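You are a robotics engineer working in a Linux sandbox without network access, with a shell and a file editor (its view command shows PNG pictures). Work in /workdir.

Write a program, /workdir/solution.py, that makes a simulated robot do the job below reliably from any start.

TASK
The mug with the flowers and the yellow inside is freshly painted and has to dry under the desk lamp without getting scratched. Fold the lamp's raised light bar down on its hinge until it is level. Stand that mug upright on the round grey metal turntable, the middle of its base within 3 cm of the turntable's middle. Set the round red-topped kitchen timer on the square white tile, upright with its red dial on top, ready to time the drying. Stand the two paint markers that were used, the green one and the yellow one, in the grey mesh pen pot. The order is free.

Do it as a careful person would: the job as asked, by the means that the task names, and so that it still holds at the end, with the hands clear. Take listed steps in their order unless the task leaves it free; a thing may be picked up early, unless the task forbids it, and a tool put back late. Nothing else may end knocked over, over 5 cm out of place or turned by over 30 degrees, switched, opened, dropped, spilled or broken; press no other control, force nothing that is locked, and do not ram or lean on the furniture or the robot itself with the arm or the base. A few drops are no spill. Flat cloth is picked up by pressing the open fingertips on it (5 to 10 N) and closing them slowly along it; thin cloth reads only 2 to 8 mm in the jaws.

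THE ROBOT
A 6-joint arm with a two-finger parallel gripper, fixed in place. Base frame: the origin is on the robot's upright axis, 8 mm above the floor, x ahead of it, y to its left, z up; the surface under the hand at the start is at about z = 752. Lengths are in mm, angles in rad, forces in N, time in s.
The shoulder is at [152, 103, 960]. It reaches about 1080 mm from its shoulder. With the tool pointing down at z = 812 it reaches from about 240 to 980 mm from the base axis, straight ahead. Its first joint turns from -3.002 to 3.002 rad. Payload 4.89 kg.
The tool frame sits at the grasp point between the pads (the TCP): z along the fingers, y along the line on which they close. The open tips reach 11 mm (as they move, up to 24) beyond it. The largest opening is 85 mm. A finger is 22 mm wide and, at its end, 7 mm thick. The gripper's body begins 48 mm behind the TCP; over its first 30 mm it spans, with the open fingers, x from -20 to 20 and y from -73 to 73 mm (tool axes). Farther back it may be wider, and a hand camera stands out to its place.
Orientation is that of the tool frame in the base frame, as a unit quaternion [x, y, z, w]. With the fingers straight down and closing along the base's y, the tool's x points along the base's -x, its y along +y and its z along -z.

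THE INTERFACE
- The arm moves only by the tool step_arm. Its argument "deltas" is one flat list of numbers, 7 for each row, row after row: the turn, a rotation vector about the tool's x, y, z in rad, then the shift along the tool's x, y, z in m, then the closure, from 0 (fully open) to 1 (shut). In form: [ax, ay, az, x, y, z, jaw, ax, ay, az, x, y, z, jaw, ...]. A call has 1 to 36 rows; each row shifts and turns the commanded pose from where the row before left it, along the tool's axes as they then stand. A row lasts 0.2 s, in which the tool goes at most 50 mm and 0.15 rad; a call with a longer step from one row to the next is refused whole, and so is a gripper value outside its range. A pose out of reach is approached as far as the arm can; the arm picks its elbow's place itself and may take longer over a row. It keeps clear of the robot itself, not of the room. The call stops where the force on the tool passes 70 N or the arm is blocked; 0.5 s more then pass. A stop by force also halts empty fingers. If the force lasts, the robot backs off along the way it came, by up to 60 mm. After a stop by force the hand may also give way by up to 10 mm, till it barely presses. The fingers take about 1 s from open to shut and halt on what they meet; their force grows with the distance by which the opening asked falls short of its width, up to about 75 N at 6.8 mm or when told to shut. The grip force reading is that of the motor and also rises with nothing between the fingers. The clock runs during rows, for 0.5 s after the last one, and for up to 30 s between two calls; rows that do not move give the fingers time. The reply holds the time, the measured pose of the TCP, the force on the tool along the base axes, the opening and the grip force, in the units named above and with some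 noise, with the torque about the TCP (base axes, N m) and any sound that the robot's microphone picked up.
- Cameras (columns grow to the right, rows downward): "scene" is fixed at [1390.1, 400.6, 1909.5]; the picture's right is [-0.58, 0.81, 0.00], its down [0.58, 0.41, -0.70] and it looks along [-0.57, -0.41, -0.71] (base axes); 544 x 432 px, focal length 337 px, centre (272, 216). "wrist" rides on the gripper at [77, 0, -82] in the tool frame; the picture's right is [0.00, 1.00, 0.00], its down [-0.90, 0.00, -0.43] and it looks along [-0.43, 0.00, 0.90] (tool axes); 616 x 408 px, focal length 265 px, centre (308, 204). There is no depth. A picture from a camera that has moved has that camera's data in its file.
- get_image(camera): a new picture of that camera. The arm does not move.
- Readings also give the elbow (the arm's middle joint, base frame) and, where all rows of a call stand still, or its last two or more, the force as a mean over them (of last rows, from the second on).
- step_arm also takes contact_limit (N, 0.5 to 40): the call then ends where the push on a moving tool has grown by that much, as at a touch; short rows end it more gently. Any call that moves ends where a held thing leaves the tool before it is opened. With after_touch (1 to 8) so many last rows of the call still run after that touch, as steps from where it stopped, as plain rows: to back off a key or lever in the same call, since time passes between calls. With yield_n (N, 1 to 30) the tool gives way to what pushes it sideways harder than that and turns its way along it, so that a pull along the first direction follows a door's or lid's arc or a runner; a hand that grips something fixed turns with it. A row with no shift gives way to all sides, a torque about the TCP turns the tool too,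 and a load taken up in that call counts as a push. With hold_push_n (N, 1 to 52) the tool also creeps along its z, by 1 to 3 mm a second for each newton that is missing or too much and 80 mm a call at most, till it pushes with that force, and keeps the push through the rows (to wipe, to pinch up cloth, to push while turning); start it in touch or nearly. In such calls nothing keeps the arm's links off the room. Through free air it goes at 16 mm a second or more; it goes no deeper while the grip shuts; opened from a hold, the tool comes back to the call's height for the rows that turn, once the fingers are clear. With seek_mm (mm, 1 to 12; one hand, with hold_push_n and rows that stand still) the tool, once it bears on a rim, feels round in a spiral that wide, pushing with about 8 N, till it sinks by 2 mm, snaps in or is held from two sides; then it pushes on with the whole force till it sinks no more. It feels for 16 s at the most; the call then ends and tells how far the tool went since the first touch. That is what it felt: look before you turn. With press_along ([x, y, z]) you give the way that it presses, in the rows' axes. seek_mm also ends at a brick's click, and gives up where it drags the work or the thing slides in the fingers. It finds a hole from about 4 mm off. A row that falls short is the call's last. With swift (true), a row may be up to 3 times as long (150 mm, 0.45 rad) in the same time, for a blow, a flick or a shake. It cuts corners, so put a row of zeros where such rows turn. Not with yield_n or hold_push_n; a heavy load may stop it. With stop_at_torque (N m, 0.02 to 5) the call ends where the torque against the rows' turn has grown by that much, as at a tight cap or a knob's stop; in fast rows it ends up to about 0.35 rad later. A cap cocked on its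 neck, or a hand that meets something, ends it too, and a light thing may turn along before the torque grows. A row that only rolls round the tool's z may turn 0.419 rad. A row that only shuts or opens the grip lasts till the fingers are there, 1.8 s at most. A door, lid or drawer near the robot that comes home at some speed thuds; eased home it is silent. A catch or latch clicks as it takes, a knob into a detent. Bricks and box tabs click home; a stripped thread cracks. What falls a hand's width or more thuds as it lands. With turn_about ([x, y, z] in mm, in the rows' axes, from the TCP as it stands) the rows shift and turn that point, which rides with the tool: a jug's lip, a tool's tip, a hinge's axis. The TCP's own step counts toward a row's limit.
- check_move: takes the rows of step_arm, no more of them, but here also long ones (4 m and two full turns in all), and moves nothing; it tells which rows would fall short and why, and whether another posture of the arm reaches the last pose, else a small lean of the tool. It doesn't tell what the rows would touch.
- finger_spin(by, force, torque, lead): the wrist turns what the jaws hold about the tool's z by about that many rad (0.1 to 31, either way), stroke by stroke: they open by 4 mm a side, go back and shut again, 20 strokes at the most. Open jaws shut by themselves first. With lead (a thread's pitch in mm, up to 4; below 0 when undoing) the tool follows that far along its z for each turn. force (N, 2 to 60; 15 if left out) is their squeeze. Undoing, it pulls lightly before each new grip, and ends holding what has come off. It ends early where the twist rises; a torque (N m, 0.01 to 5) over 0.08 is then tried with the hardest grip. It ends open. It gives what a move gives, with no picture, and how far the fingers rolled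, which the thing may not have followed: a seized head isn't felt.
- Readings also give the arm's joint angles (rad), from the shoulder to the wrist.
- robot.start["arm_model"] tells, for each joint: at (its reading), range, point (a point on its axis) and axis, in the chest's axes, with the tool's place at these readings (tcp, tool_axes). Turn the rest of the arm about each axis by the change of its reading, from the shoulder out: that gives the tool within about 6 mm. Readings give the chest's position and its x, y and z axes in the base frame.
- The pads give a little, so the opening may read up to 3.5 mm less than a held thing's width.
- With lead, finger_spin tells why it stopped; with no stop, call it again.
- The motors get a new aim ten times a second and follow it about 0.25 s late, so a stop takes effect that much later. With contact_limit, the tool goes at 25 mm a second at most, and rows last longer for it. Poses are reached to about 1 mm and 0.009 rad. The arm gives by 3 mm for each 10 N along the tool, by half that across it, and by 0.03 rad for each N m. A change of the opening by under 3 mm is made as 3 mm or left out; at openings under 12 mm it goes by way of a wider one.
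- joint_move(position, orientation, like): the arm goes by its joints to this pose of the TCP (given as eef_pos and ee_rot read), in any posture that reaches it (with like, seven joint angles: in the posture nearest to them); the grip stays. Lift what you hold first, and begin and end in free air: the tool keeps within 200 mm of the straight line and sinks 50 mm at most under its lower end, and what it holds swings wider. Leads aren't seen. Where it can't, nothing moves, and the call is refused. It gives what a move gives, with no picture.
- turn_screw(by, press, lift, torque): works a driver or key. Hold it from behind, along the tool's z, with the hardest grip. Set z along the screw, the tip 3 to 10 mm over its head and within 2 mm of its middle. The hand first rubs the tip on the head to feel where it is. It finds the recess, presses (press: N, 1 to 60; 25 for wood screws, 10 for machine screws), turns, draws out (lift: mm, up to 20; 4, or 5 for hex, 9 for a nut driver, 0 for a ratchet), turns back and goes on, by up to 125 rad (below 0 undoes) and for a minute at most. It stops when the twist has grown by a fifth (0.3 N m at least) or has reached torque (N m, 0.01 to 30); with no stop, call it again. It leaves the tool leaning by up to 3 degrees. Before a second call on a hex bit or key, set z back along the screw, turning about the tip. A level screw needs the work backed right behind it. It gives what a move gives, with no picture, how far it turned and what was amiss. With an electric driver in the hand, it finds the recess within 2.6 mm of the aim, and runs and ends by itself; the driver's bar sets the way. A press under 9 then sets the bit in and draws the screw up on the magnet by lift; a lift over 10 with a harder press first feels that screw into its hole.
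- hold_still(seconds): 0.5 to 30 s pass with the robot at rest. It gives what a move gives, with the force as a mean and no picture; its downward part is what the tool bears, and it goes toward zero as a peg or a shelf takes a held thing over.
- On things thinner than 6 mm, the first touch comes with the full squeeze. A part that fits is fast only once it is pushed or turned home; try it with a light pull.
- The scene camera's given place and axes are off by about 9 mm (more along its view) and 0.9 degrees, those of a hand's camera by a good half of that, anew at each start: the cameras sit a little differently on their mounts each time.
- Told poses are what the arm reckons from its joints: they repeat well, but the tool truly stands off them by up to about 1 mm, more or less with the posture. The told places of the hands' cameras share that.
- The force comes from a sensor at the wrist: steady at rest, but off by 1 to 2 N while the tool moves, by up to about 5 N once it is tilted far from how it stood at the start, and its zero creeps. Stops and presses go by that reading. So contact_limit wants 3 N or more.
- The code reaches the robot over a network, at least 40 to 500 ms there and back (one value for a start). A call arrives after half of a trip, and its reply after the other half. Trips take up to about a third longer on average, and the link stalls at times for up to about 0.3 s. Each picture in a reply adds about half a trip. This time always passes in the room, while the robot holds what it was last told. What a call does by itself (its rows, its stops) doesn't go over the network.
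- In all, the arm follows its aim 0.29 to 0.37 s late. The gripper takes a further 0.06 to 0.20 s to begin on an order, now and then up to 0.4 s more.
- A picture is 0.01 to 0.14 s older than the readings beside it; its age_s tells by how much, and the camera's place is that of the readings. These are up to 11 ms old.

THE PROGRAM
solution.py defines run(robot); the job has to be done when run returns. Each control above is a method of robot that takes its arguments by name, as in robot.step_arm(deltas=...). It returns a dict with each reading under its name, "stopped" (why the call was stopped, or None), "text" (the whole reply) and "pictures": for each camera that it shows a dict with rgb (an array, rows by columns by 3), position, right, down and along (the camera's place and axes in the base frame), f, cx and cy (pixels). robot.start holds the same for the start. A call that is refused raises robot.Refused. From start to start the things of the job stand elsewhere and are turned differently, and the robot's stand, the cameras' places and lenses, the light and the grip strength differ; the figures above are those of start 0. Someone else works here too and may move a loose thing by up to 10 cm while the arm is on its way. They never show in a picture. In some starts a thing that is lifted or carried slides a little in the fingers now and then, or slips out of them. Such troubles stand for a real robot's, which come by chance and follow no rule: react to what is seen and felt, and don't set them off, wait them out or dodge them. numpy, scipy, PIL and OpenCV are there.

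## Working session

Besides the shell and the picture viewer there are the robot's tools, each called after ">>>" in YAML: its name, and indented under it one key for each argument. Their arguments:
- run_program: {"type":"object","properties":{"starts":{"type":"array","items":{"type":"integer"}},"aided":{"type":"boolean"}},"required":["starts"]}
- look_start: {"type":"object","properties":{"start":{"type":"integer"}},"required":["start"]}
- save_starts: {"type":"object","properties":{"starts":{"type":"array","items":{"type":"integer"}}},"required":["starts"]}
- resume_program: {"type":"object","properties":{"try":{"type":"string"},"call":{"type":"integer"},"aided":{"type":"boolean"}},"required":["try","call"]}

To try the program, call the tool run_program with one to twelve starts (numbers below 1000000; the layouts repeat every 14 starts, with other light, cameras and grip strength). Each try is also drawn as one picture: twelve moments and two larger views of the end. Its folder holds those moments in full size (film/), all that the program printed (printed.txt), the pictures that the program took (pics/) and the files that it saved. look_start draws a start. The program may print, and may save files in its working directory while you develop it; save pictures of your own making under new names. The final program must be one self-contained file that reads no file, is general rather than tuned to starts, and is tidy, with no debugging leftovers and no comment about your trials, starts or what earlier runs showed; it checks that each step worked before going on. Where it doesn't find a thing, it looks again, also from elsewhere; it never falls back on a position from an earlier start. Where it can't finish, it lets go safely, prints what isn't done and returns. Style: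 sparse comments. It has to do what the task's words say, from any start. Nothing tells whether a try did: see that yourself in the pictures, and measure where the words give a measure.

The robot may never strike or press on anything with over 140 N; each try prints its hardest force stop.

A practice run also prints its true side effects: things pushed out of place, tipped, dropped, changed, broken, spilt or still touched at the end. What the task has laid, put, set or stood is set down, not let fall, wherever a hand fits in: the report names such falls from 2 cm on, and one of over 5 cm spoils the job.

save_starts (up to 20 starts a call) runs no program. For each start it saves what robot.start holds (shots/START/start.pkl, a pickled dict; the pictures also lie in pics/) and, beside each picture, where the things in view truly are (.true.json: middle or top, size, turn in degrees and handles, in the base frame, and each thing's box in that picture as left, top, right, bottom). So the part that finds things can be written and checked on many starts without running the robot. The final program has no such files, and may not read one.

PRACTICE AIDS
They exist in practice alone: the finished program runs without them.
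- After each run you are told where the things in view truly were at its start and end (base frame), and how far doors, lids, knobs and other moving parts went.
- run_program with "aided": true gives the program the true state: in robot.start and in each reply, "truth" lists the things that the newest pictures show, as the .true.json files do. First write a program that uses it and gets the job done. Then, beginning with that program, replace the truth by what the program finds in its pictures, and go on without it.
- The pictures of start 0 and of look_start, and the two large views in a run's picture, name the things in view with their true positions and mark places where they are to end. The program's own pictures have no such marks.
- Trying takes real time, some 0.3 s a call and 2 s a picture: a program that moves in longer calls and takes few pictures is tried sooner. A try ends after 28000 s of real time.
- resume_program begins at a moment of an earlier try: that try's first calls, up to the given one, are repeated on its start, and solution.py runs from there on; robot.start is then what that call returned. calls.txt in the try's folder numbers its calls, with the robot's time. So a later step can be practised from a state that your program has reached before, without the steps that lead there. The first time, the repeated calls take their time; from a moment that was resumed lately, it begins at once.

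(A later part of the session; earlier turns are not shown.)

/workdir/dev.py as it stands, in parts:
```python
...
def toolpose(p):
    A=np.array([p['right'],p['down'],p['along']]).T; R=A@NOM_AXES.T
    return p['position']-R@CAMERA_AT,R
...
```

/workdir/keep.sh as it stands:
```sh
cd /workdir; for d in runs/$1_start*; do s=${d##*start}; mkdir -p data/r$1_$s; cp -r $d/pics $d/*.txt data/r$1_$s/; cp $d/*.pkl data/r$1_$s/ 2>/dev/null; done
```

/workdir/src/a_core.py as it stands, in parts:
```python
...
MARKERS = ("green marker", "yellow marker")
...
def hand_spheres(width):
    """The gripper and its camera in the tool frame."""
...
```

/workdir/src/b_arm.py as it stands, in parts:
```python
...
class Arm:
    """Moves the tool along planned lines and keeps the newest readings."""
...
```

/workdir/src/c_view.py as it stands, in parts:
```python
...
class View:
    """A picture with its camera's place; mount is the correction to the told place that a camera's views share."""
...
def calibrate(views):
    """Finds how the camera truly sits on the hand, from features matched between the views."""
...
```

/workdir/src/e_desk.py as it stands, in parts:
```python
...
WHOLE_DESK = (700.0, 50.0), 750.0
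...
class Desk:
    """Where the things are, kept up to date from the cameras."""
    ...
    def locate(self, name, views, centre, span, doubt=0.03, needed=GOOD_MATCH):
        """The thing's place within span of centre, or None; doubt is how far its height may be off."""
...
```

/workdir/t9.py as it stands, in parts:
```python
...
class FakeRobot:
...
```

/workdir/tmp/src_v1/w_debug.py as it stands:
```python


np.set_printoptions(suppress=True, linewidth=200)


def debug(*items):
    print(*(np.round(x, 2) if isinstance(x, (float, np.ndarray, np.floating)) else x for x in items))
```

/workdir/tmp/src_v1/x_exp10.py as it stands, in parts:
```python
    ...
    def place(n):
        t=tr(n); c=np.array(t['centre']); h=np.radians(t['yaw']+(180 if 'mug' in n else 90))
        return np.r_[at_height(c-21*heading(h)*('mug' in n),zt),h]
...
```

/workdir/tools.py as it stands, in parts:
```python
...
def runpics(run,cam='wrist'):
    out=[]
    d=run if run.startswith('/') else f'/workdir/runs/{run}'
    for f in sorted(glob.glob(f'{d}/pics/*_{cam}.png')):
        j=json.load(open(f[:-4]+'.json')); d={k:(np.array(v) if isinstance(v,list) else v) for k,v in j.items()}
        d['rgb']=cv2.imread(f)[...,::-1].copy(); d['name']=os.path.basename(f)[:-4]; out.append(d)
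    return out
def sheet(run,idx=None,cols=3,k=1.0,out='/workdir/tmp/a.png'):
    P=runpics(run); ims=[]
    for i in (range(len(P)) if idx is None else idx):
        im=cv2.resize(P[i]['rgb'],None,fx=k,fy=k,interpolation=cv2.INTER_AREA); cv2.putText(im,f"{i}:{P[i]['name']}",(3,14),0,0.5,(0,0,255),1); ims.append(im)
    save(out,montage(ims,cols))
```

>>> run_program:
  starts: [2000,2001,2002,2003,2004,2005,2006,2007,2008,2009,2010,2011]

```text
start 2000: the program ran to its end; ended at 454 s after 241 calls; force stops 0; side effects: none; picture: runs/037_start2000/film.png
truly, at the start (base frame, mm): light bar of the lamp middle [762.0, -351.0, 1290.0], turned to 60.0 degrees (shut 0.0, open 60.0); daisy mug middle [846.0, 415.0, 809.0], turned -137.0 degrees; middle of the banding wheel top [892.0, 155.0, 823.0], turned -137.0 degrees; kitchen timer middle [643.0, -280.0, 779.0], turned -55.0 degrees; test tile middle [721.0, -6.0, 764.0], turned 33.0 degrees; new green paint marker middle [528.0, 108.0, 768.0], turned -137.0 degrees; pen pot middle [525.0, -44.0, 810.0], turned -95.0 degrees; yellow paint marker middle [616.0, 189.0, 768.0], turned -137.0 degrees
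truly, at the end (base frame, mm): light bar of the lamp middle [823.0, -293.0, 1147.0], turned to -0.0 degrees (shut 0.0, open 60.0); daisy mug middle [905.0, 175.0, 871.0], turned -118.0 degrees; kitchen timer middle [721.0, -6.0, 785.0], turned -27.0 degrees; test tile middle [721.0, -6.0, 764.0], turned 33.0 degrees; new green paint marker middle [520.0, -65.0, 827.0], turned -81.0 degrees; pen pot middle [525.0, -44.0, 810.0], turned -95.0 degrees; yellow paint marker middle [511.0, -25.0, 827.0], turned -81.0 degrees
truly, parts that move: light bar of the lamp turns from 0 (shut) to 60 (open) degrees: 60 at the start, -0 to 60 on the way, -0 at the end; dial turns from 0 (shut) to 355 (open) degrees: 0 at the start, 0 to 0.2 on the way, 0.2 at the end; lamp switch turns from -10 (shut) to 10 (open) degrees: 10 at the start, 10 to 10 on the way, 10 at the end; wheel head turns from 0 (shut) to 360 (open) degrees: -0 at the start, -0 to 1 on the way, 0.4 at the end
Done.

start 2001: the program ran to its end; ended at 405 s after 253 calls; force stops 0; side effects: none; picture: runs/037_start2001/film.png
truly, at the start (base frame, mm): light bar of the lamp middle [751.0, -443.0, 1286.0], turned to 60.0 degrees (shut 0.0, open 60.0); daisy mug middle [927.0, 295.0, 805.0], turned -140.0 degrees; middle of the banding wheel top [902.0, 57.0, 819.0], turned -140.0 degrees; kitchen timer middle [584.0, -322.0, 774.0], turned -149.0 degrees; test tile middle [688.0, -60.0, 760.0], turned 63.0 degrees; new green paint marker middle [536.0, 26.0, 763.0], turned -140.0 degrees; pen pot middle [444.0, -211.0, 806.0], turned -53.0 degrees; yellow paint marker middle [627.0, 103.0, 763.0], turned -140.0 degrees
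truly, at the end (base frame, mm): light bar of the lamp middle [813.0, -389.0, 1143.0], turned to 0.2 degrees (shut 0.0, open 60.0); daisy mug middle [915.0, 81.0, 867.0], turned -113.0 degrees; kitchen timer middle [689.0, -61.0, 780.0], turned -108.0 degrees; test tile middle [688.0, -60.0, 760.0], turned 63.0 degrees; new green paint marker middle [428.0, -195.0, 823.0], turned -117.0 degrees; pen pot middle [444.0, -211.0, 806.0], turned -53.0 degrees; yellow paint marker middle [448.0, -235.0, 823.0], turned -65.0 degrees
truly, parts that move: light bar of the lamp turns from 0 (shut) to 60 (open) degrees: 60 at the start, 0.2 to 60 on the way, 0.2 at the end; dial turns from 0 (shut) to 355 (open) degrees: 0 at the start, 0 to 0 on the way, 0 at the end; wheel head turns from 0 (shut) to 360 (open) degrees: -0 at the start, -0 to 5.2 on the way, 5.2 at the end; lamp switch turns from -10 (shut) to 10 (open) degrees: 10 at the start, 10 to 10 on the way, 10 at the end
Trouble: the arm was stopped (stopped in row 3: the held thing left the tool; the commanded pose is now the measured one).
Done.

start 2002: the program ran to its end; ended at 439 s after 274 calls; force stops 0; side effects: none; picture: runs/037_start2002/film.png
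truly, at the start (base frame, mm): light bar of the lamp middle [792.0, -369.0, 1280.0], turned to 60.0 degrees (shut 0.0, open 60.0); daisy mug middle [924.0, 400.0, 800.0], turned -136.0 degrees; middle of the banding wheel top [904.0, 141.0, 814.0], turned -136.0 degrees; kitchen timer middle [660.0, -301.0, 769.0], turned -103.0 degrees; test tile middle [743.0, 37.0, 755.0], turned 32.0 degrees; new green paint marker middle [542.0, 82.0, 758.0], turned -136.0 degrees; pen pot middle [464.0, -149.0, 801.0], turned 88.0 degrees; yellow paint marker middle [627.0, 166.0, 758.0], turned -136.0 degrees
truly, at the end (base frame, mm): light bar of the lamp middle [852.0, -308.0, 1137.0], turned to -0.0 degrees (shut 0.0, open 60.0); daisy mug middle [917.0, 165.0, 862.0], turned -110.0 degrees; kitchen timer middle [743.0, 36.0, 775.0], turned -78.0 degrees; test tile middle [743.0, 37.0, 755.0], turned 32.0 degrees; new green paint marker middle [451.0, -170.0, 818.0], turned -69.0 degrees; pen pot middle [464.0, -149.0, 801.0], turned 88.0 degrees; yellow paint marker middle [452.0, -134.0, 818.0], turned -166.0 degrees
truly, parts that move: light bar of the lamp turns from 0 (shut) to 60 (open) degrees: 60 at the start, -0 to 60 on the way, -0 at the end; dial turns from 0 (shut) to 355 (open) degrees: 0 at the start, 0 to 0 on the way, 0 at the end; wheel head turns from 0 (shut) to 360 (open) degrees: -0 at the start, -0 to 3.8 on the way, 3.8 at the end; lamp switch turns from -10 (shut) to 10 (open) degrees: 10 at the start, 10 to 10 on the way, 10 at the end
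Trouble: the arm was stopped (stopped in row 7: the held thing left the tool; the commanded pose is now the measured one).
Trouble: the arm was stopped (stopped in row 3: the held thing left the tool; the commanded pose is now the measured one).
Done.

start 2003: the program ran to its end; ended at 417 s after 255 calls; force stops 0; side effects: none; picture: runs/037_start2003/film.png
truly, at the start (base frame, mm): light bar of the lamp middle [755.0, -363.0, 1298.0], turned to 60.0 degrees (shut 0.0, open 60.0); daisy mug middle [882.0, 418.0, 818.0], turned -139.0 degrees; middle of the banding wheel top [895.0, 140.0, 832.0], turned -139.0 degrees; kitchen timer middle [477.0, -36.0, 787.0], turned 16.0 degrees; test tile middle [749.0, -28.0, 773.0], turned -131.0 degrees; new green paint marker middle [529.0, 101.0, 776.0], turned -139.0 degrees; pen pot middle [677.0, 64.0, 819.0], turned -58.0 degrees; yellow paint marker middle [619.0, 180.0, 776.0], turned -139.0 degrees
truly, at the end (base frame, mm): light bar of the lamp middle [818.0, -309.0, 1157.0], turned to 0.6 degrees (shut 0.0, open 60.0); daisy mug middle [907.0, 162.0, 880.0], turned -112.0 degrees; middle of the banding wheel top [895.0, 140.0, 832.0], turned -137.0 degrees; kitchen timer middle [750.0, -28.0, 793.0], turned 9.0 degrees; test tile middle [750.0, -28.0, 773.0], turned -131.0 degrees; new green paint marker middle [675.0, 87.0, 836.0], turned -144.0 degrees; pen pot middle [677.0, 64.0, 819.0], turned -58.0 degrees; yellow paint marker middle [656.0, 65.0, 836.0], turned -162.0 degrees
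truly, parts that move: light bar of the lamp turns from 0 (shut) to 60 (open) degrees: 60 at the start, 0.6 to 60 on the way, 0.6 at the end; dial turns from 0 (shut) to 355 (open) degrees: 0 at the start, 0 to 0.2 on the way, 0.2 at the end; lamp switch turns from -10 (shut) to 10 (open) degrees: 10 at the start, 10 to 10 on the way, 10 at the end; wheel head turns from 0 (shut) to 360 (open) degrees: -0 at the start, -0 to 1.8 on the way, 1.8 at the end
Done.

start 2004: the program ran to its end; ended at 2104 s after 1103 calls; force stops 0; side effects: none; picture: runs/037_start2004/film.png
truly, at the start (base frame, mm): light bar of the lamp middle [788.0, -408.0, 1292.0], turned to 60.0 degrees (shut 0.0, open 60.0); daisy mug middle [980.0, 393.0, 812.0], turned -139.0 degrees; middle of the banding wheel top [930.0, 94.0, 826.0], turned -139.0 degrees; kitchen timer middle [560.0, -308.0, 781.0], turned 59.0 degrees; test tile middle [759.0, -81.0, 767.0], turned -108.0 degrees; new green paint marker middle [565.0, 57.0, 770.0], turned -139.0 degrees; pen pot middle [477.0, 34.0, 813.0], turned -137.0 degrees; yellow paint marker middle [655.0, 136.0, 770.0], turned -139.0 degrees
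truly, at the end (base frame, mm): light bar of the lamp middle [849.0, -351.0, 1152.0], turned to 1.1 degrees (shut 0.0, open 60.0); daisy mug middle [962.0, 100.0, 874.0], turned -167.0 degrees; middle of the banding wheel top [930.0, 94.0, 826.0], turned -139.0 degrees; kitchen timer middle [635.0, -320.0, 781.0], turned 56.0 degrees; test tile middle [759.0, -81.0, 767.0], turned -108.0 degrees; new green paint marker middle [565.0, 57.0, 770.0], turned -139.0 degrees; pen pot middle [477.0, 34.0, 813.0], turned -137.0 degrees; yellow paint marker middle [655.0, 136.0, 770.0], turned -139.0 degrees
truly, parts that move: light bar of the lamp turns from 0 (shut) to 60 (open) degrees: 60 at the start, 1.1 to 60 on the way, 1.1 at the end; dial turns from 0 (shut) to 355 (open) degrees: 0 at the start, 0 to 0.3 on the way, 0.2 at the end; wheel head turns from 0 (shut) to 360 (open) degrees: -0 at the start, -0 to 0.5 on the way, 0.1 at the end; lamp switch turns from -10 (shut) to 10 (open) degrees: 10 at the start, 10 to 10 on the way, 10 at the end
Trouble: the timer is not firmly in the fingers.
Trouble: the timer is not firmly in the fingers.
Trouble: the timer is not firmly in the fingers.
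Trouble: the timer is not firmly in the fingers.
Trouble: the timer is not firmly in the fingers.
Trouble: the fingers did not come down beside the green marker.
Trouble: the fingers did not come down beside the green marker.
Trouble: the fingers did not come down beside the green marker.
Trouble: the fingers did not come down beside the green marker.
Trouble: the fingers did not come down beside the green marker.
Trouble: the fingers did not come down beside the yellow marker.
Trouble: the fingers did not come down beside the yellow marker.
Trouble: the fingers did not come down beside the yellow marker.
Trouble: the fingers did not come down beside the yellow marker.
Trouble: the fingers did not come down beside the yellow marker.
Trouble: the timer is not firmly in the fingers.
Trouble: the timer is not firmly in the fingers.
Trouble: the timer is not firmly in the fingers.
Trouble: the timer is not firmly in the fingers.
Trouble: the timer is not firmly in the fingers.
Trouble: the fingers did not come down beside the green marker.
Trouble: the fingers did not come down beside the green marker.
Trouble: the fingers did not come down beside the green marker.
Trouble: the fingers did not come down beside the green marker.
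Trouble: the fingers did not come down beside the green marker.
Trouble: the fingers did not come down beside the yellow marker.
Trouble: the fingers did not come down beside the yellow marker.
Trouble: the fingers did not come down beside the yellow marker.
Trouble: the fingers did not come down beside the yellow marker.
Trouble: the fingers did not come down beside the yellow marker.
Not done: the timer on the tile, the green marker in the pen pot, the yellow marker in the pen pot.

start 2005: the program ran to its end; ended at 368 s after 234 calls; force stops 0; side effects: none; picture: runs/037_start2005/film.png
truly, at the start (base frame, mm): light bar of the lamp middle [807.0, -273.0, 1288.0], turned to 60.0 degrees (shut 0.0, open 60.0); daisy mug middle [686.0, 436.0, 807.0], turned -130.0 degrees; middle of the banding wheel top [870.0, 246.0, 821.0], turned -130.0 degrees; kitchen timer middle [490.0, 55.0, 776.0], turned 13.0 degrees; test tile middle [717.0, 91.0, 762.0], turned -137.0 degrees; new green paint marker middle [515.0, 152.0, 765.0], turned -130.0 degrees; pen pot middle [404.0, -29.0, 808.0], turned -140.0 degrees; yellow paint marker middle [592.0, 244.0, 765.0], turned -130.0 degrees
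truly, at the end (base frame, mm): light bar of the lamp middle [861.0, -209.0, 1144.0], turned to -0.0 degrees (shut 0.0, open 60.0); daisy mug middle [881.0, 269.0, 869.0], turned -111.0 degrees; kitchen timer middle [718.0, 91.0, 782.0], turned 22.0 degrees; test tile middle [717.0, 91.0, 762.0], turned -137.0 degrees; new green paint marker middle [392.0, -8.0, 825.0], turned -83.0 degrees; pen pot middle [404.0, -29.0, 808.0], turned -140.0 degrees; yellow paint marker middle [398.0, -48.0, 825.0], turned -83.0 degrees
truly, parts that move: light bar of the lamp turns from 0 (shut) to 60 (open) degrees: 60 at the start, -0 to 60 on the way, -0 at the end; dial turns from 0 (shut) to 355 (open) degrees: 0 at the start, 0 to 0.2 on the way, 0.1 at the end; lamp switch turns from -10 (shut) to 10 (open) degrees: 10 at the start, 10 to 10 on the way, 10 at the end; wheel head turns from 0 (shut) to 360 (open) degrees: -0 at the start, -0 to 0.9 on the way, 0.9 at the end
Done.

start 2006: the program ran to its end; ended at 381 s after 235 calls; force stops 0; side effects: none; picture: runs/037_start2006/film.png
truly, at the start (base frame, mm): light bar of the lamp middle [748.0, -327.0, 1291.0], turned to 60.0 degrees (shut 0.0, open 60.0); daisy mug middle [754.0, 409.0, 811.0], turned -135.0 degrees; middle of the banding wheel top [860.0, 183.0, 825.0], turned -135.0 degrees; kitchen timer middle [540.0, -238.0, 780.0], turned 33.0 degrees; test tile middle [658.0, 65.0, 766.0], turned 5.0 degrees; new green paint marker middle [497.0, 124.0, 769.0], turned -135.0 degrees; pen pot middle [451.0, 19.0, 812.0], turned 29.0 degrees; yellow paint marker middle [583.0, 208.0, 769.0], turned -135.0 degrees
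truly, at the end (base frame, mm): light bar of the lamp middle [807.0, -266.0, 1148.0], turned to -0.0 degrees (shut 0.0, open 60.0); daisy mug middle [870.0, 211.0, 873.0], turned -100.0 degrees; middle of the banding wheel top [860.0, 183.0, 825.0], turned -123.0 degrees; kitchen timer middle [659.0, 65.0, 786.0], turned 66.0 degrees; test tile middle [659.0, 65.0, 766.0], turned 5.0 degrees; new green paint marker middle [431.0, 7.0, 829.0], turned -86.0 degrees; pen pot middle [451.0, 19.0, 812.0], turned 29.0 degrees; yellow paint marker middle [452.0, -3.0, 829.0], turned -69.0 degrees
truly, parts that move: light bar of the lamp turns from 0 (shut) to 60 (open) degrees: 60 at the start, -0 to 60 on the way, -0 at the end; dial turns from 0 (shut) to 355 (open) degrees: 0 at the start, 0 to 0 on the way, 0 at the end; lamp switch turns from -10 (shut) to 10 (open) degrees: 10 at the start, 10 to 10 on the way, 10 at the end; wheel head turns from 0 (shut) to 360 (open) degrees: -0 at the start, -0 to 16.4 on the way, 12.3 at the end
Done.

start 2007: the program ran to its end; ended at 458 s after 234 calls; force stops 0; side effects: none; picture: runs/037_start2007/film.png
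truly, at the start (base frame, mm): light bar of the lamp middle [756.0, -291.0, 1281.0], turned to 60.0 degrees (shut 0.0, open 60.0); daisy mug middle [874.0, 504.0, 801.0], turned -133.0 degrees; middle of the banding wheel top [844.0, 224.0, 815.0], turned -133.0 degrees; kitchen timer middle [582.0, -281.0, 770.0], turned -47.0 degrees; test tile middle [698.0, 144.0, 756.0], turned 153.0 degrees; new green paint marker middle [484.0, 148.0, 759.0], turned -133.0 degrees; pen pot middle [341.0, 101.0, 802.0], turned -147.0 degrees; yellow paint marker middle [566.0, 236.0, 759.0], turned -133.0 degrees
truly, at the end (base frame, mm): light bar of the lamp middle [811.0, -230.0, 1138.0], turned to 0.0 degrees (shut 0.0, open 60.0); daisy mug middle [854.0, 247.0, 863.0], turned -109.0 degrees; kitchen timer middle [699.0, 143.0, 776.0], turned -45.0 degrees; test tile middle [698.0, 144.0, 756.0], turned 153.0 degrees; new green paint marker middle [333.0, 80.0, 819.0], turned -94.0 degrees; pen pot middle [341.0, 101.0, 802.0], turned -147.0 degrees; yellow paint marker middle [336.0, 120.0, 819.0], turned -94.0 degrees
truly, parts that move: light bar of the lamp turns from 0 (shut) to 60 (open) degrees: 60 at the start, 0 to 60 on the way, 0 at the end; dial turns from 0 (shut) to 355 (open) degrees: 0 at the start, 0 to 0 on the way, 0 at the end; lamp switch turns from -10 (shut) to 10 (open) degrees: 10 at the start, 10 to 10 on the way, 10 at the end; wheel head turns from 0 (shut) to 360 (open) degrees: -0 at the start, -1 to -0 on the way, -1 at the end
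Done.

start 2008: the program ran to its end; ended at 470 s after 252 calls; force stops 0; side effects: none; picture: runs/037_start2008/film.png
truly, at the start (base frame, mm): light bar of the lamp middle [828.0, -278.0, 1282.0], turned to 60.0 degrees (shut 0.0, open 60.0); daisy mug middle [786.0, 433.0, 801.0], turned -130.0 degrees; middle of the banding wheel top [893.0, 241.0, 815.0], turned -130.0 degrees; kitchen timer middle [599.0, -227.0, 771.0], turned -99.0 degrees; test tile middle [719.0, 86.0, 756.0], turned 41.0 degrees; new green paint marker middle [537.0, 148.0, 760.0], turned -130.0 degrees; pen pot middle [390.0, 56.0, 802.0], turned -4.0 degrees; yellow paint marker middle [615.0, 240.0, 760.0], turned -130.0 degrees
truly, at the end (base frame, mm): light bar of the lamp middle [882.0, -213.0, 1139.0], turned to -0.0 degrees (shut 0.0, open 60.0); daisy mug middle [904.0, 263.0, 863.0], turned -112.0 degrees; kitchen timer middle [719.0, 86.0, 777.0], turned -76.0 degrees; test tile middle [719.0, 86.0, 756.0], turned 41.0 degrees; pen pot middle [390.0, 56.0, 802.0], turned -4.0 degrees; yellow paint marker middle [384.0, 78.0, 819.0], turned -91.0 degrees
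truly, parts that move: light bar of the lamp turns from 0 (shut) to 60 (open) degrees: 60 at the start, -0 to 60 on the way, -0 at the end; dial turns from 0 (shut) to 355 (open) degrees: 0 at the start, 0 to 0 on the way, 0 at the end; wheel head turns from 0 (shut) to 360 (open) degrees: -0 at the start, -0.5 to 0.2 on the way, -0.5 at the end; lamp switch turns from -10 (shut) to 10 (open) degrees: 10 at the start, 10 to 10 on the way, 10 at the end
Trouble: the arm was stopped (stopped in row 8: the held thing left the tool; the commanded pose is now the measured one).
Done.

start 2009: the program ran to its end; ended at 386 s after 242 calls; force stops 0; side effects: none; picture: runs/037_start2009/film.png
truly, at the start (base frame, mm): light bar of the lamp middle [771.0, -354.0, 1280.0], turned to 60.0 degrees (shut 0.0, open 60.0); daisy mug middle [790.0, 359.0, 800.0], turned -133.0 degrees; middle of the banding wheel top [860.0, 160.0, 814.0], turned -133.0 degrees; kitchen timer middle [493.0, -187.0, 769.0], turned -100.0 degrees; test tile middle [656.0, 43.0, 755.0], turned -145.0 degrees; new green paint marker middle [501.0, 85.0, 758.0], turned -133.0 degrees; pen pot middle [387.0, -69.0, 801.0], turned 106.0 degrees; yellow paint marker middle [582.0, 173.0, 758.0], turned -133.0 degrees
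truly, at the end (base frame, mm): light bar of the lamp middle [828.0, -293.0, 1139.0], turned to 0.4 degrees (shut 0.0, open 60.0); daisy mug middle [874.0, 185.0, 862.0], turned -113.0 degrees; kitchen timer middle [656.0, 43.0, 775.0], turned -75.0 degrees; test tile middle [656.0, 43.0, 755.0], turned -145.0 degrees; new green paint marker middle [366.0, -61.0, 818.0], turned -79.0 degrees; pen pot middle [387.0, -69.0, 801.0], turned 106.0 degrees; yellow paint marker middle [385.0, -89.0, 818.0], turned -79.0 degrees
truly, parts that move: light bar of the lamp turns from 0 (shut) to 60 (open) degrees: 60 at the start, 0.4 to 60 on the way, 0.4 at the end; dial turns from 0 (shut) to 355 (open) degrees: 0 at the start, 0 to 0 on the way, 0 at the end; lamp switch turns from -10 (shut) to 10 (open) degrees: 10 at the start, 10 to 10 on the way, 10 at the end; wheel head turns from 0 (shut) to 360 (open) degrees: -0 at the start, -0 to 2.7 on the way, 1.7 at the end
Done.

start 2010: the program ran to its end; ended at 421 s after 246 calls; force stops 0; side effects: none; picture: runs/037_start2010/film.png
truly, at the start (base frame, mm): light bar of the lamp middle [763.0, -426.0, 1294.0], turned to 60.0 degrees (shut 0.0, open 60.0); daisy mug middle [794.0, 303.0, 813.0], turned -142.0 degrees; middle of the banding wheel top [929.0, 69.0, 827.0], turned -142.0 degrees; kitchen timer middle [498.0, -244.0, 783.0], turned -105.0 degrees; test tile middle [745.0, -16.0, 768.0], turned -104.0 degrees; new green paint marker middle [562.0, 49.0, 772.0], turned -142.0 degrees; pen pot middle [380.0, -106.0, 814.0], turned 99.0 degrees; yellow paint marker middle [656.0, 124.0, 772.0], turned -142.0 degrees
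truly, at the end (base frame, mm): light bar of the lamp middle [827.0, -374.0, 1152.0], turned to 0.3 degrees (shut 0.0, open 60.0); daisy mug middle [944.0, 90.0, 875.0], turned -118.0 degrees; kitchen timer middle [745.0, -17.0, 789.0], turned -82.0 degrees; test tile middle [747.0, -17.0, 768.0], turned -104.0 degrees; pen pot middle [380.0, -106.0, 814.0], turned 99.0 degrees
truly, parts that move: light bar of the lamp turns from 0 (shut) to 60 (open) degrees: 60 at the start, 0.3 to 60 on the way, 0.3 at the end; dial turns from 0 (shut) to 355 (open) degrees: 0 at the start, 0 to 0.2 on the way, 0.2 at the end; wheel head turns from 0 (shut) to 360 (open) degrees: -0 at the start, -0 to 1.5 on the way, 1.5 at the end; lamp switch turns from -10 (shut) to 10 (open) degrees: 10 at the start, 10 to 10 on the way, 10 at the end
Done.

start 2011: the program ran to its end; ended at 402 s after 242 calls; force stops 0; side effects: none; picture: runs/037_start2011/film.png
truly, at the start (base frame, mm): light bar of the lamp middle [767.0, -324.0, 1297.0], turned to 60.0 degrees (shut 0.0, open 60.0); daisy mug middle [853.0, 495.0, 817.0], turned -134.0 degrees; middle of the banding wheel top [864.0, 189.0, 831.0], turned -134.0 degrees; kitchen timer middle [685.0, -193.0, 786.0], turned 140.0 degrees; test tile middle [703.0, 64.0, 772.0], turned -39.0 degrees; new green paint marker middle [503.0, 119.0, 775.0], turned -134.0 degrees; pen pot middle [403.0, 3.0, 818.0], turned -83.0 degrees; yellow paint marker middle [586.0, 206.0, 775.0], turned -134.0 degrees
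truly, at the end (base frame, mm): light bar of the lamp middle [824.0, -263.0, 1154.0], turned to -0.0 degrees (shut 0.0, open 60.0); daisy mug middle [873.0, 213.0, 879.0], turned -108.0 degrees; kitchen timer middle [704.0, 65.0, 792.0], turned 167.0 degrees; test tile middle [703.0, 64.0, 772.0], turned -39.0 degrees; pen pot middle [403.0, 3.0, 818.0], turned -83.0 degrees; yellow paint marker middle [408.0, 23.0, 835.0], turned -120.0 degrees
truly, parts that move: light bar of the lamp turns from 0 (shut) to 60 (open) degrees: 60 at the start, 0 to 60 on the way, -0 at the end; dial turns from 0 (shut) to 355 (open) degrees: 0 at the start, 0 to 0.3 on the way, 0.3 at the end; lamp switch turns from -10 (shut) to 10 (open) degrees: 10 at the start, 10 to 10 on the way, 10 at the end; wheel head turns from 0 (shut) to 360 (open) degrees: -0 at the start, -0 to 1.6 on the way, 1.6 at the end
Done.
```

```bash
cd /workdir && bash keep.sh 037; ls runs/037_start2004; ls runs/037_start2004/pics | head -40; ls runs/037_start2004/pics | wc -l; head -90 runs/037_start2004/calls.txt | cut -c1-170; cat tools.py; cat t21.py; cat t18.py
```

```text
calls.txt
film
film.png
pics
printed.txt
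solution.py
000_scene.json
000_scene.png
000_wrist.json
000_wrist.png
003_wrist.json
003_wrist.png
007_wrist.json
007_wrist.png
011_wrist.json
011_wrist.png
014_wrist.json
014_wrist.png
018_wrist.json
018_wrist.png
022_wrist.json
022_wrist.png
025_wrist.json
025_wrist.png
030_wrist.json
030_wrist.png
033_wrist.json
033_wrist.png
037_wrist.json
037_wrist.png
041_wrist.json
041_wrist.png
045_wrist.json
045_wrist.png
048_wrist.json
048_wrist.png
051_wrist.json
051_wrist.png
055_wrist.json
055_wrist.png
060_wrist.json
060_wrist.png
063_wrist.json
063_wrist.png
076_wrist.json
076_wrist.png
614
1 0.4 s check_move
2 3.7 s step_arm
3 4.0 s get_image
4 4.6 s check_move
5 7.8 s step_arm
6 8.1 s get_image
7 8.7 s check_move
8 12.8 s step_arm
9 13.2 s get_image
10 13.7 s check_move
11 16.9 s step_arm
12 17.2 s get_image
13 17.8 s check_move
14 22.4 s step_arm
15 22.7 s get_image
16 23.3 s check_move
17 28.7 s step_arm
18 29.0 s get_image
19 29.6 s check_move
20 33.1 s step_arm
21 33.5 s get_image
22 57.5 s check_move
23 62.7 s step_arm
24 63.0 s get_image
25 64.5 s check_move
26 67.5 s step_arm
27 67.8 s get_image
28 68.4 s check_move
29 71.0 s step_arm
30 71.3 s get_image
31 71.9 s check_move
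32 75.9 s step_arm
33 76.2 s get_image
34 78.9 s check_move
35 82.0 s step_arm
36 82.4 s get_image
37 83.5 s check_move
38 85.7 s step_arm
39 86.0 s get_image
40 89.4 s step_arm
41 89.7 s get_image
42 92.9 s step_arm
43 94.9 s step_arm
44 95.2 s get_image
45 98.2 s step_arm
46 98.5 s check_move
47 100.7 s step_arm
48 101.0 s get_image
49 102.2 s check_move
50 104.4 s step_arm
51 104.7 s get_image
52 108.8 s step_arm
53 111.8 s step_arm
54 113.7 s step_arm
55 115.5 s step_arm
56 116.8 s step_arm
57 118.6 s step_arm
58 121.7 s step_arm
59 122.1 s check_move
60 125.4 s step_arm
61 125.7 s get_image
62 128.4 s check_move
63 131.6 s step_arm
64 131.9 s get_image
65 133.2 s check_move
66 135.3 s step_arm
67 135.7 s get_image
68 139.7 s step_arm
69 140.0 s get_image
70 143.2 s step_arm
71 145.2 s step_arm
72 145.5 s get_image
73 148.5 s step_arm
74 148.9 s check_move
75 151.0 s step_arm
76 151.4 s get_image
77 152.6 s check_move
78 154.8 s step_arm
79 155.1 s get_image
80 158.5 s step_arm
81 161.7 s step_arm
82 163.4 s step_arm
83 165.4 s step_arm
84 166.7 s step_arm
85 168.5 s step_arm
86 171.7 s step_arm
87 172.0 s check_move
88 175.2 s step_arm
89 175.5 s get_image
90 178.2 s check_move
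import pickle, json, numpy as np, cv2, glob, os
def load(s):
    return pickle.load(open(f'/workdir/shots/{s}/start.pkl','rb'))
def truth(s):
    T={}
    for c in ('scene','wrist'):
        for t in json.load(open(f'/workdir/shots/{s}/pics/000_{c}.true.json'))['things']:
            T.setdefault(t['name'],t)
    return T
def save(n,rgb): cv2.imwrite(n,np.ascontiguousarray(rgb[...,::-1]))
def montage(ims,cols):
    h=max(i.shape[0] for i in ims); w=max(i.shape[1] for i in ims)
    rows=(len(ims)+cols-1)//cols
    M=np.zeros((rows*h,cols*w,3),np.uint8)
    for k,i in enumerate(ims):
        if i.ndim==2: i=np.dstack([i]*3)
        M[k//cols*h:k//cols*h+i.shape[0],k%cols*w:k%cols*w+i.shape[1]]=i
    return M
def runpics(run,cam='wrist'):
    out=[]
    d=run if run.startswith('/') else f'/workdir/runs/{run}'
    for f in sorted(glob.glob(f'{d}/pics/*_{cam}.png')):
        j=json.load(open(f[:-4]+'.json')); d={k:(np.array(v) if isinstance(v,list) else v) for k,v in j.items()}
        d['rgb']=cv2.imread(f)[...,::-1].copy(); d['name']=os.path.basename(f)[:-4]; out.append(d)
    return out
def sheet(run,idx=None,cols=3,k=1.0,out='/workdir/tmp/a.png'):
    P=runpics(run); ims=[]
    for i in (range(len(P)) if idx is None else idx):
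        im=cv2.resize(P[i]['rgb'],None,fx=k,fy=k,interpolation=cv2.INTER_AREA); cv2.putText(im,f"{i}:{P[i]['name']}",(3,14),0,0.5,(0,0,255),1); ims.append(im)
    save(out,montage(ims,cols))
# replay: false moves, and refinding a laden support from a wrong stored place
from t9 import *
import dev,sys,re; dev.debug=lambda *a: None
dirs=sorted(glob.glob('data/r03[34]_*'))[int(sys.argv[1])::2]
for d in dirs:
    P=runpics('/workdir/'+d); r=FakeRobot(0); D=Desk(r,Arm(r)); mount=D.mounts['wrist']
    V=[View(p,mount,toolpose(p),hand_spheres(85)) for p in P[:8]]; calibrate(V)
    s=int(d.split('_')[-1]); zt,t=tr(s%14); D.table=zt
    out=[]
    for sup,load_ in (('tile','timer'),('turntable','mug')):
        true=t[sup]; cands=[]
        for p in P[len(P)//2:]:
            e=p['position']-true[:3]
            if np.hypot(*e[:2])<0.5*e[2] and e[2]<440:
                v=View(p,mount,toolpose(p),hand_spheres(45)); sp,_=v.project(true[:3]+UP*60)
                if abs(sp[0]-308)<40 and abs(sp[1]-150)<60: cands.append(v)
        for v in cands[-3:]:
          D.places={sup:true+[9,-9,0,0],load_:true.copy()}; D.share=0
          new=D.locate(sup,[v],D.places[sup],300)
          out.append(f'{sup[:2]} {D.score:.2f}/{D.share:.2f} '+('NONE' if new is None else f'{apart(new,true):.1f}'))
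    print(s,' | '.join(out),flush=True)
from t9 import *
import sys
import dev; dev.debug=lambda *a: None
for s in range(int(sys.argv[1]),int(sys.argv[2])):
    zt,t=tr(s); r=FakeRobot(s); arm=Arm(r); D=Desk(r,arm); D.table=zt
    T=truth(s); sp=[v for k,v in T.items() if 'sponge' in k]
    P={k:v for k,v in t.items() if k not in PALE}
    if sp: P['sponge']=np.r_[at_height(sp[0].get('centre',sp[0].get('top')),zt),0]
    D.places=dict(t)
    ok=align(D.view(r.start,'scene'),P)
    v=D.view(r.start,'scene')
    out=[str(ok)]
    for n in PALE:
        D.share=0
        p=D.locate(n,[v],*WHOLE_DESK)
        out.append(f"{n[:4]} {D.score:.2f}/{D.share:.2f} "+('NONE' if p is None else f'{apart(p,t[n]):4.1f}')+f' agr {agreement(n,v,t[n]):.2f}')
    print(f'{s:3d}',' | '.join(out),flush=True)
```

View /workdir/runs/037_start2004/film.png

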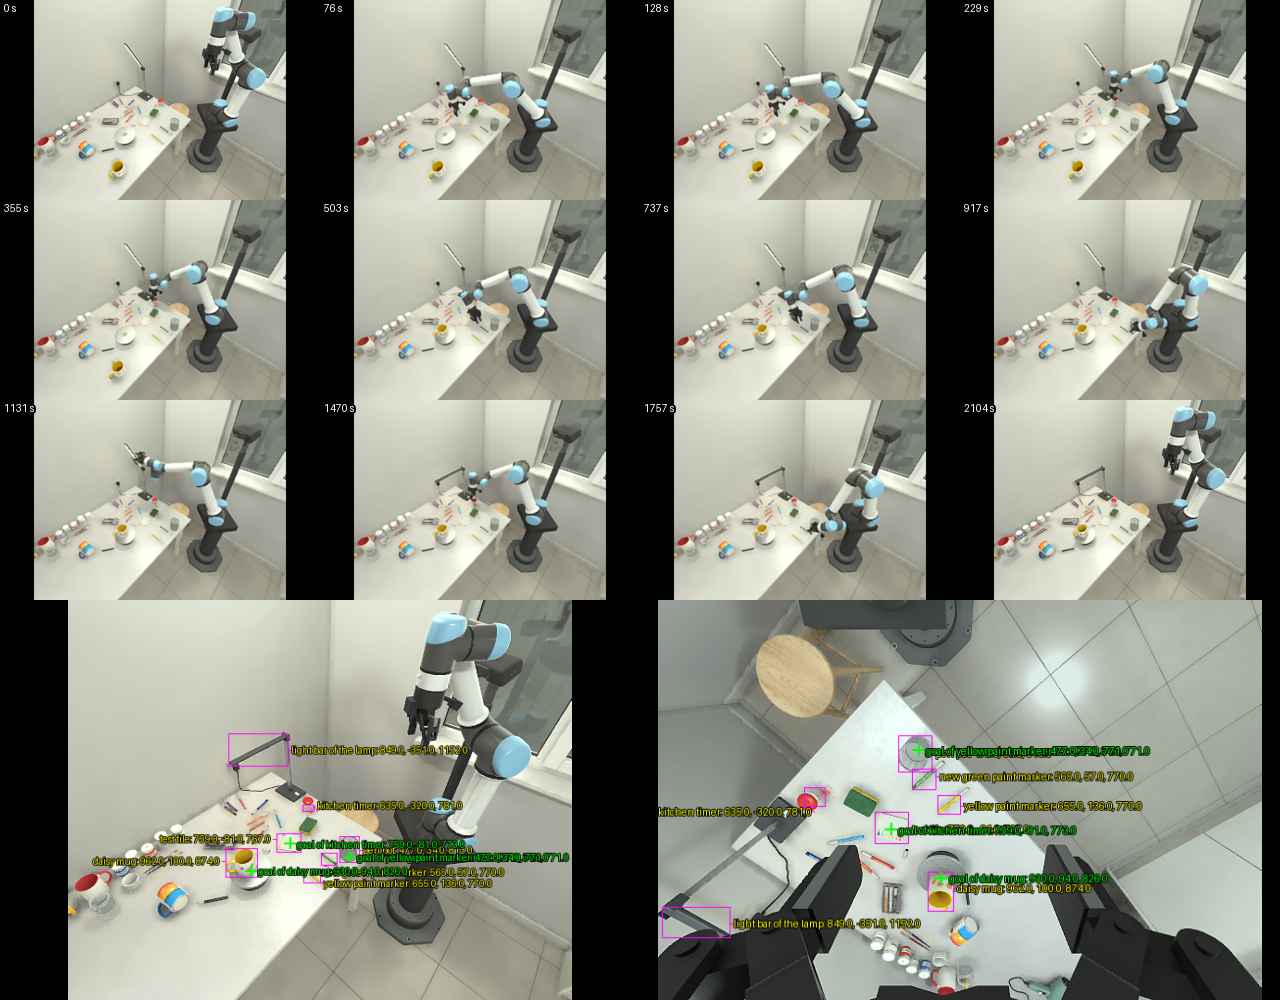

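```bash
cd /workdir && cat t9.py | head -60; cat dev.py | head -20; cat build.sh; cat src/w_debug.py; grep -n "debug(\|# DEBUG" src/[a-f]_*.py | cut -c1-200
```

```text
from dev import *
class FakeRobot:
    def __init__(s,n): s.start=load(n)
def tr(s):
    T=truth(s); t={}
    c=lambda n: np.array(T[n].get('centre',T[n].get('top')),float)
    zt=T['test tile']['foot_top_z'][0]
    h=np.radians(T['daisy mug']['yaw']+180)
    t['mug']=np.r_[at_height(c('daisy mug')-21*heading(h),zt),wrap(h)]
    t['turntable']=np.r_[at_height(c('middle of the banding wheel'),zt),0]
    t['timer']=np.r_[at_height(c('kitchen timer'),zt),0]
    t['pot']=np.r_[at_height(c('pen pot'),zt),0]
    t['tile']=np.r_[at_height(c('test tile'),zt),np.radians(T['test tile']['yaw'])]
    for k,n in (('green marker','new green paint marker'),('yellow marker','yellow paint marker')): t[k]=np.r_[at_height(c(n),zt),np.radians(T[n]['yaw']+90)]
    L=T['light bar of the lamp']; t['lamp']=np.r_[at_height(L['pivot'],zt),bearing(c('middle of the banding wheel')-np.array(L['pivot']))-np.radians(28.5)]
    return zt,t
if __name__=='__main__':
  for s in range(14):
    zt,t=tr(s); arm=Arm(FakeRobot(s)); d=Desk(FakeRobot(s),arm); d.table=zt; d.places=t
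    place=t['mug']; print(s,'r',round(np.hypot(*place[:2])),'handle-rad',round(np.degrees(wrap(place[3]-bearing(place)))),'to wheel',round(apart(place,t['turntable'])))
    for side in (1,-1):
      for off in (0.6,0.75):
        row=[]
        out=place[3]+side*off; yaw=out-side*np.pi/2
        for tilt in (0.4,0.55,0.7):
          for depth in (30,38,45):
            R=tool_frame(yaw,tilt)
            pinch = place[:3] + heading(out) * (MUG_R - MUG_WALL / 2) + UP * (MUG_H - depth)
            pinch += heading(yaw) * (depth*0.55 * np.sin(tilt) - 11 * np.cos(tilt))
            m=from_above(0,32.,(pinch - R @ corner(MUG_WALL), R),70)
            row.append(arm.clearances([m.ready,m.pose,m.leave],d.obstacles('table'),arm.hand(m.width)).min())
        print('   side',side,'off',off,'swing',round(wrap(yaw-bearing(place)),2),np.round(row,0))
import sys,glob,time
from tools import *
src=''.join(open(f).read() for f in sorted(glob.glob('/workdir/src/[a-w]_*.py')))
exec(compile(src,'all','exec'))
NOM_AXES=np.array([[0,1,0],[-0.9029,0,-0.4299],[-0.4299,0,0.9029]]).T
def toolpose(p):
    A=np.array([p['right'],p['down'],p['along']]).T; R=A@NOM_AXES.T
    return p['position']-R@CAMERA_AT,R
def mkviews(run,width=85):
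    mount=np.zeros(6)
    return [View(p,mount,toolpose(p),hand_spheres(width)) for p in runpics(run)]
RUNS={s:(f'009_start{s}' if s in(2,5) else f'010_start{s}')+'/../'+(f'009_start{s}' if s in(2,5) else f'010_start{s}') for s in range(1,15)}
def data(s):
    run=f'/workdir/data/s{s}'
    P=runpics(run); mount=np.zeros(6); f=f'/workdir/tmp/mount{s}.npy'
    if os.path.exists(f): mount[:]=np.load(f)
    V=[View(p,mount,toolpose(p),hand_spheres(85)) for p in P]
    T=truth(s); t={}
    c=lambda n: np.array(T[n].get('centre',T[n].get('top')),float)
    zt=t['table']=T['test tile']['foot_top_z'][0]
cd /workdir; cat src/[a-w]_*.py > solution.py; python3 -c "import solution"


np.set_printoptions(suppress=True, linewidth=200)


def debug(*items):
    with open("log.txt", "a") as f:
        print(*(np.round(x, 2) if isinstance(x, (float, np.ndarray, np.floating)) else x for x in items), file=f)
src/d_find.py:373:    debug(name, "in pot", score[best], feet[best] - pot[:3], ways[best])
src/e_desk.py:86:        self.score = max([m[0] for m in matches], default=0)  # DEBUG
src/e_desk.py:92:            self.share = share  # DEBUG
src/e_desk.py:100:        debug("  glance", name, agreement(name, view, self.places[name])) if __import__("sys")._getframe(1).f_code.co_name == "confirm" else None
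src/e_desk.py:123:                debug("table", self.table, np.array(heights), self.calibrated, self.mounts["wrist"] * [57, 57, 57, 1, 1, 1])
src/e_desk.py:127:        debug("aligned", self.aligned, self.mounts["scene"] * [57, 57, 57, 1, 1, 1])
src/e_desk.py:135:            debug("survey", name, place, self.score)
src/e_desk.py:151:                    debug("  MOVED", name, new - old, self.score, self.share)
src/e_desk.py:158:        debug("  still_there", name, agreement(name, view, self.places[name]))
src/e_desk.py:160:        debug("  review", name, None if new is None else new - self.places[name], self.score, self.share)
src/e_desk.py:203:                debug("lamp", lamp[:3], np.degrees(lamp[3:]))
src/f_job.py:120:            debug("  move", name, move.cost, move.width, move.pose[0], np.degrees(split_turn(*move.pose)), arm.clearances([move.ready, move.above, move.pose], desk.obstacles(*but), ar
src/f_job.py:134:        debug("  touch", touch)
src/f_job.py:156:        debug("  gripped", name, arm.width, arm.reading["grasp_force"], arm.reading["t"])
src/f_job.py:173:            debug("  put touch", touch, arm.width, arm.reading["contact_force"])
src/f_job.py:226:        debug("stands_on", name, apart(places[name], places[support]))
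src/f_job.py:265:        debug("  bar", share, off)
src/f_job.py:272:            debug("  clamp", arm.width, arm.reading["contact_force"])
src/f_job.py:276:            debug("  arc", arm.width, arm.reading["contact_force"])
src/f_job.py:280:            debug("  end", arm.reading["contact_force"])
src/f_job.py:298:                debug("TROUBLE", trouble, self.arm.reading["t"], self.arm.width, self.arm.pose[0])
```

```bash
cd /workdir && python3 -c "
from tools import *
sheet('037_start2004',range(0,15),cols=3,k=0.7)"
```

```text
(no output)
```

View /workdir/tmp/a.png

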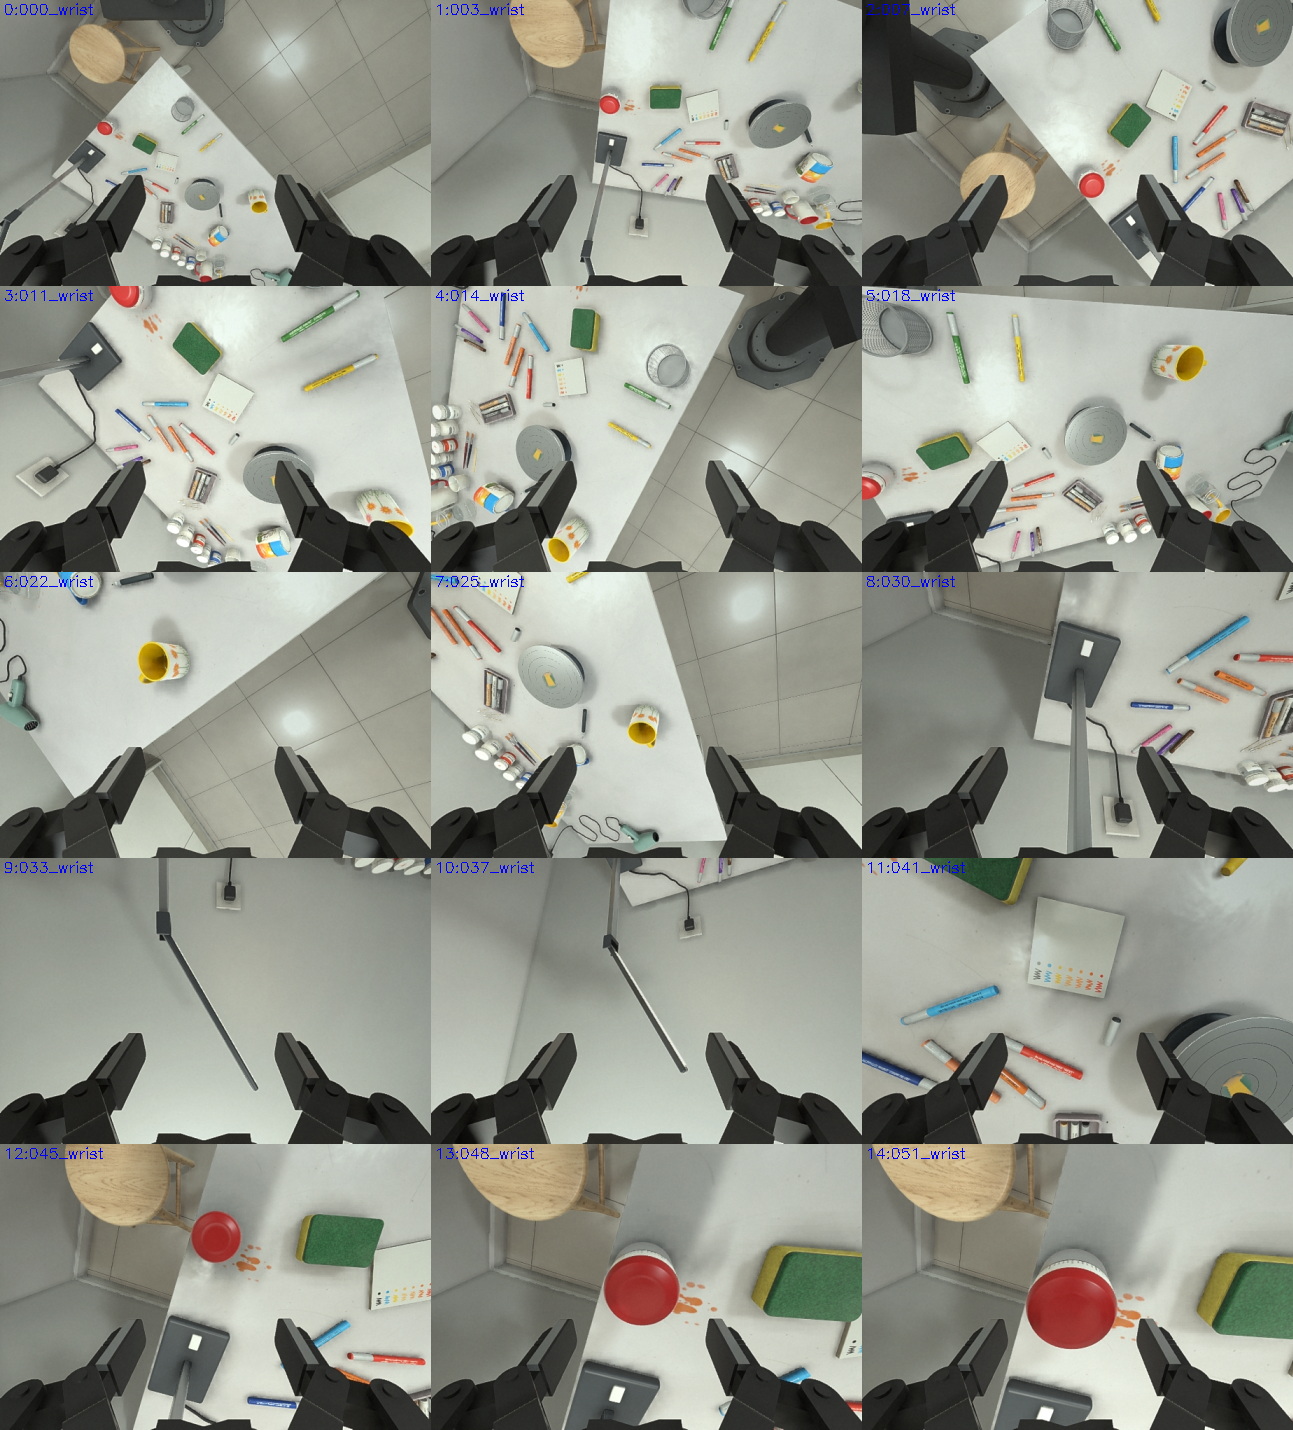

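```bash
cd /workdir && cat > t22.py <<'E'
from t9 import *
import dev,sys
d=sys.argv[1]
P=runpics('/workdir/data/'+d); r=FakeRobot(0); D=Desk(r,Arm(r)); mount=D.mounts['wrist']
V=[View(p,mount,toolpose(p),hand_spheres(85)) for p in P[:8]]
print(calibrate(V), np.round(mount*[57,57,57,1,1,1],2), [ (p['name'],p.get('age_s')) for p in P[:8]], P[0]['f'])
for names in (("timer", "mug"), ("timer", "mug", "turntable", *MARKERS)):
    found = [D.locate(name, V, *WHOLE_DESK, doubt=15) for name in names]
    print([None if f is None else np.round(f,1) for f in found])
    heights = [place[2] for place in found if place is not None and abs(place[2] - D.table) < 35]
    D.table=float(np.median(heights)); print(D.table)
E
python3 t22.py r037_2004; python3 t22.py r037_2003; cat data/r037_2004/pics/051_wrist.json
```

```text
True [ 0.62 -0.22  0.09  4.39 11.01  0.59] [('000_wrist', 0.043), ('003_wrist', 0.041), ('007_wrist', 0.04), ('011_wrist', 0.019), ('014_wrist', 0.038), ('018_wrist', 0.029), ('022_wrist', 0.042), ('025_wrist', 0.039)] 264.9
[array([ 566.8, -318.4,  752.4,    0. ]), array([981. , 383.2, 749.5,   0.8])]
750.9538332426298
[array([ 566.9, -318.6,  752. ,    0. ]), array([981.3, 383.2, 749.2,   0.8]), array([938.2,  91.2, 760.5,   0. ]), array([573.1,  56.8, 749.4,  -0.9]), array([661.4, 133.9, 762.8,  -0.9])]
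751.9507141447586
True [-0.17 -0.02 -0.03 -5.73  1.02 -2.69] [('000_wrist', 0.048), ('003_wrist', 0.043), ('007_wrist', 0.042), ('010_wrist', 0.051), ('014_wrist', 0.05), ('017_wrist', 0.043), ('021_wrist', 0.03), ('024_wrist', 0.048)] 264.9
[array([475.9, -36.6, 770.3,  -0. ]), array([865.9, 404. , 770.2,   0.8])]
770.2323955829565
[array([475.9, -36.6, 770.3,  -0. ]), array([865.8, 404. , 770.2,   0.8]), array([894.5, 139.7, 771.9,   0. ]), array([529. , 100.5, 772. ,  -0.9]), array([618.8, 179.5, 773.6,  -0.8])]
771.9191314894791
{"position": [501.3, -276.3, 919.5], "right": [0.4852, 0.8744, -0.0014], "down": [0.7897, -0.4375, 0.4301], "along": [0.3756, -0.2098, -0.9027], "f": 264.9, "cx": 308.0, "cy": 204.0, "age_s": 0.019}
```

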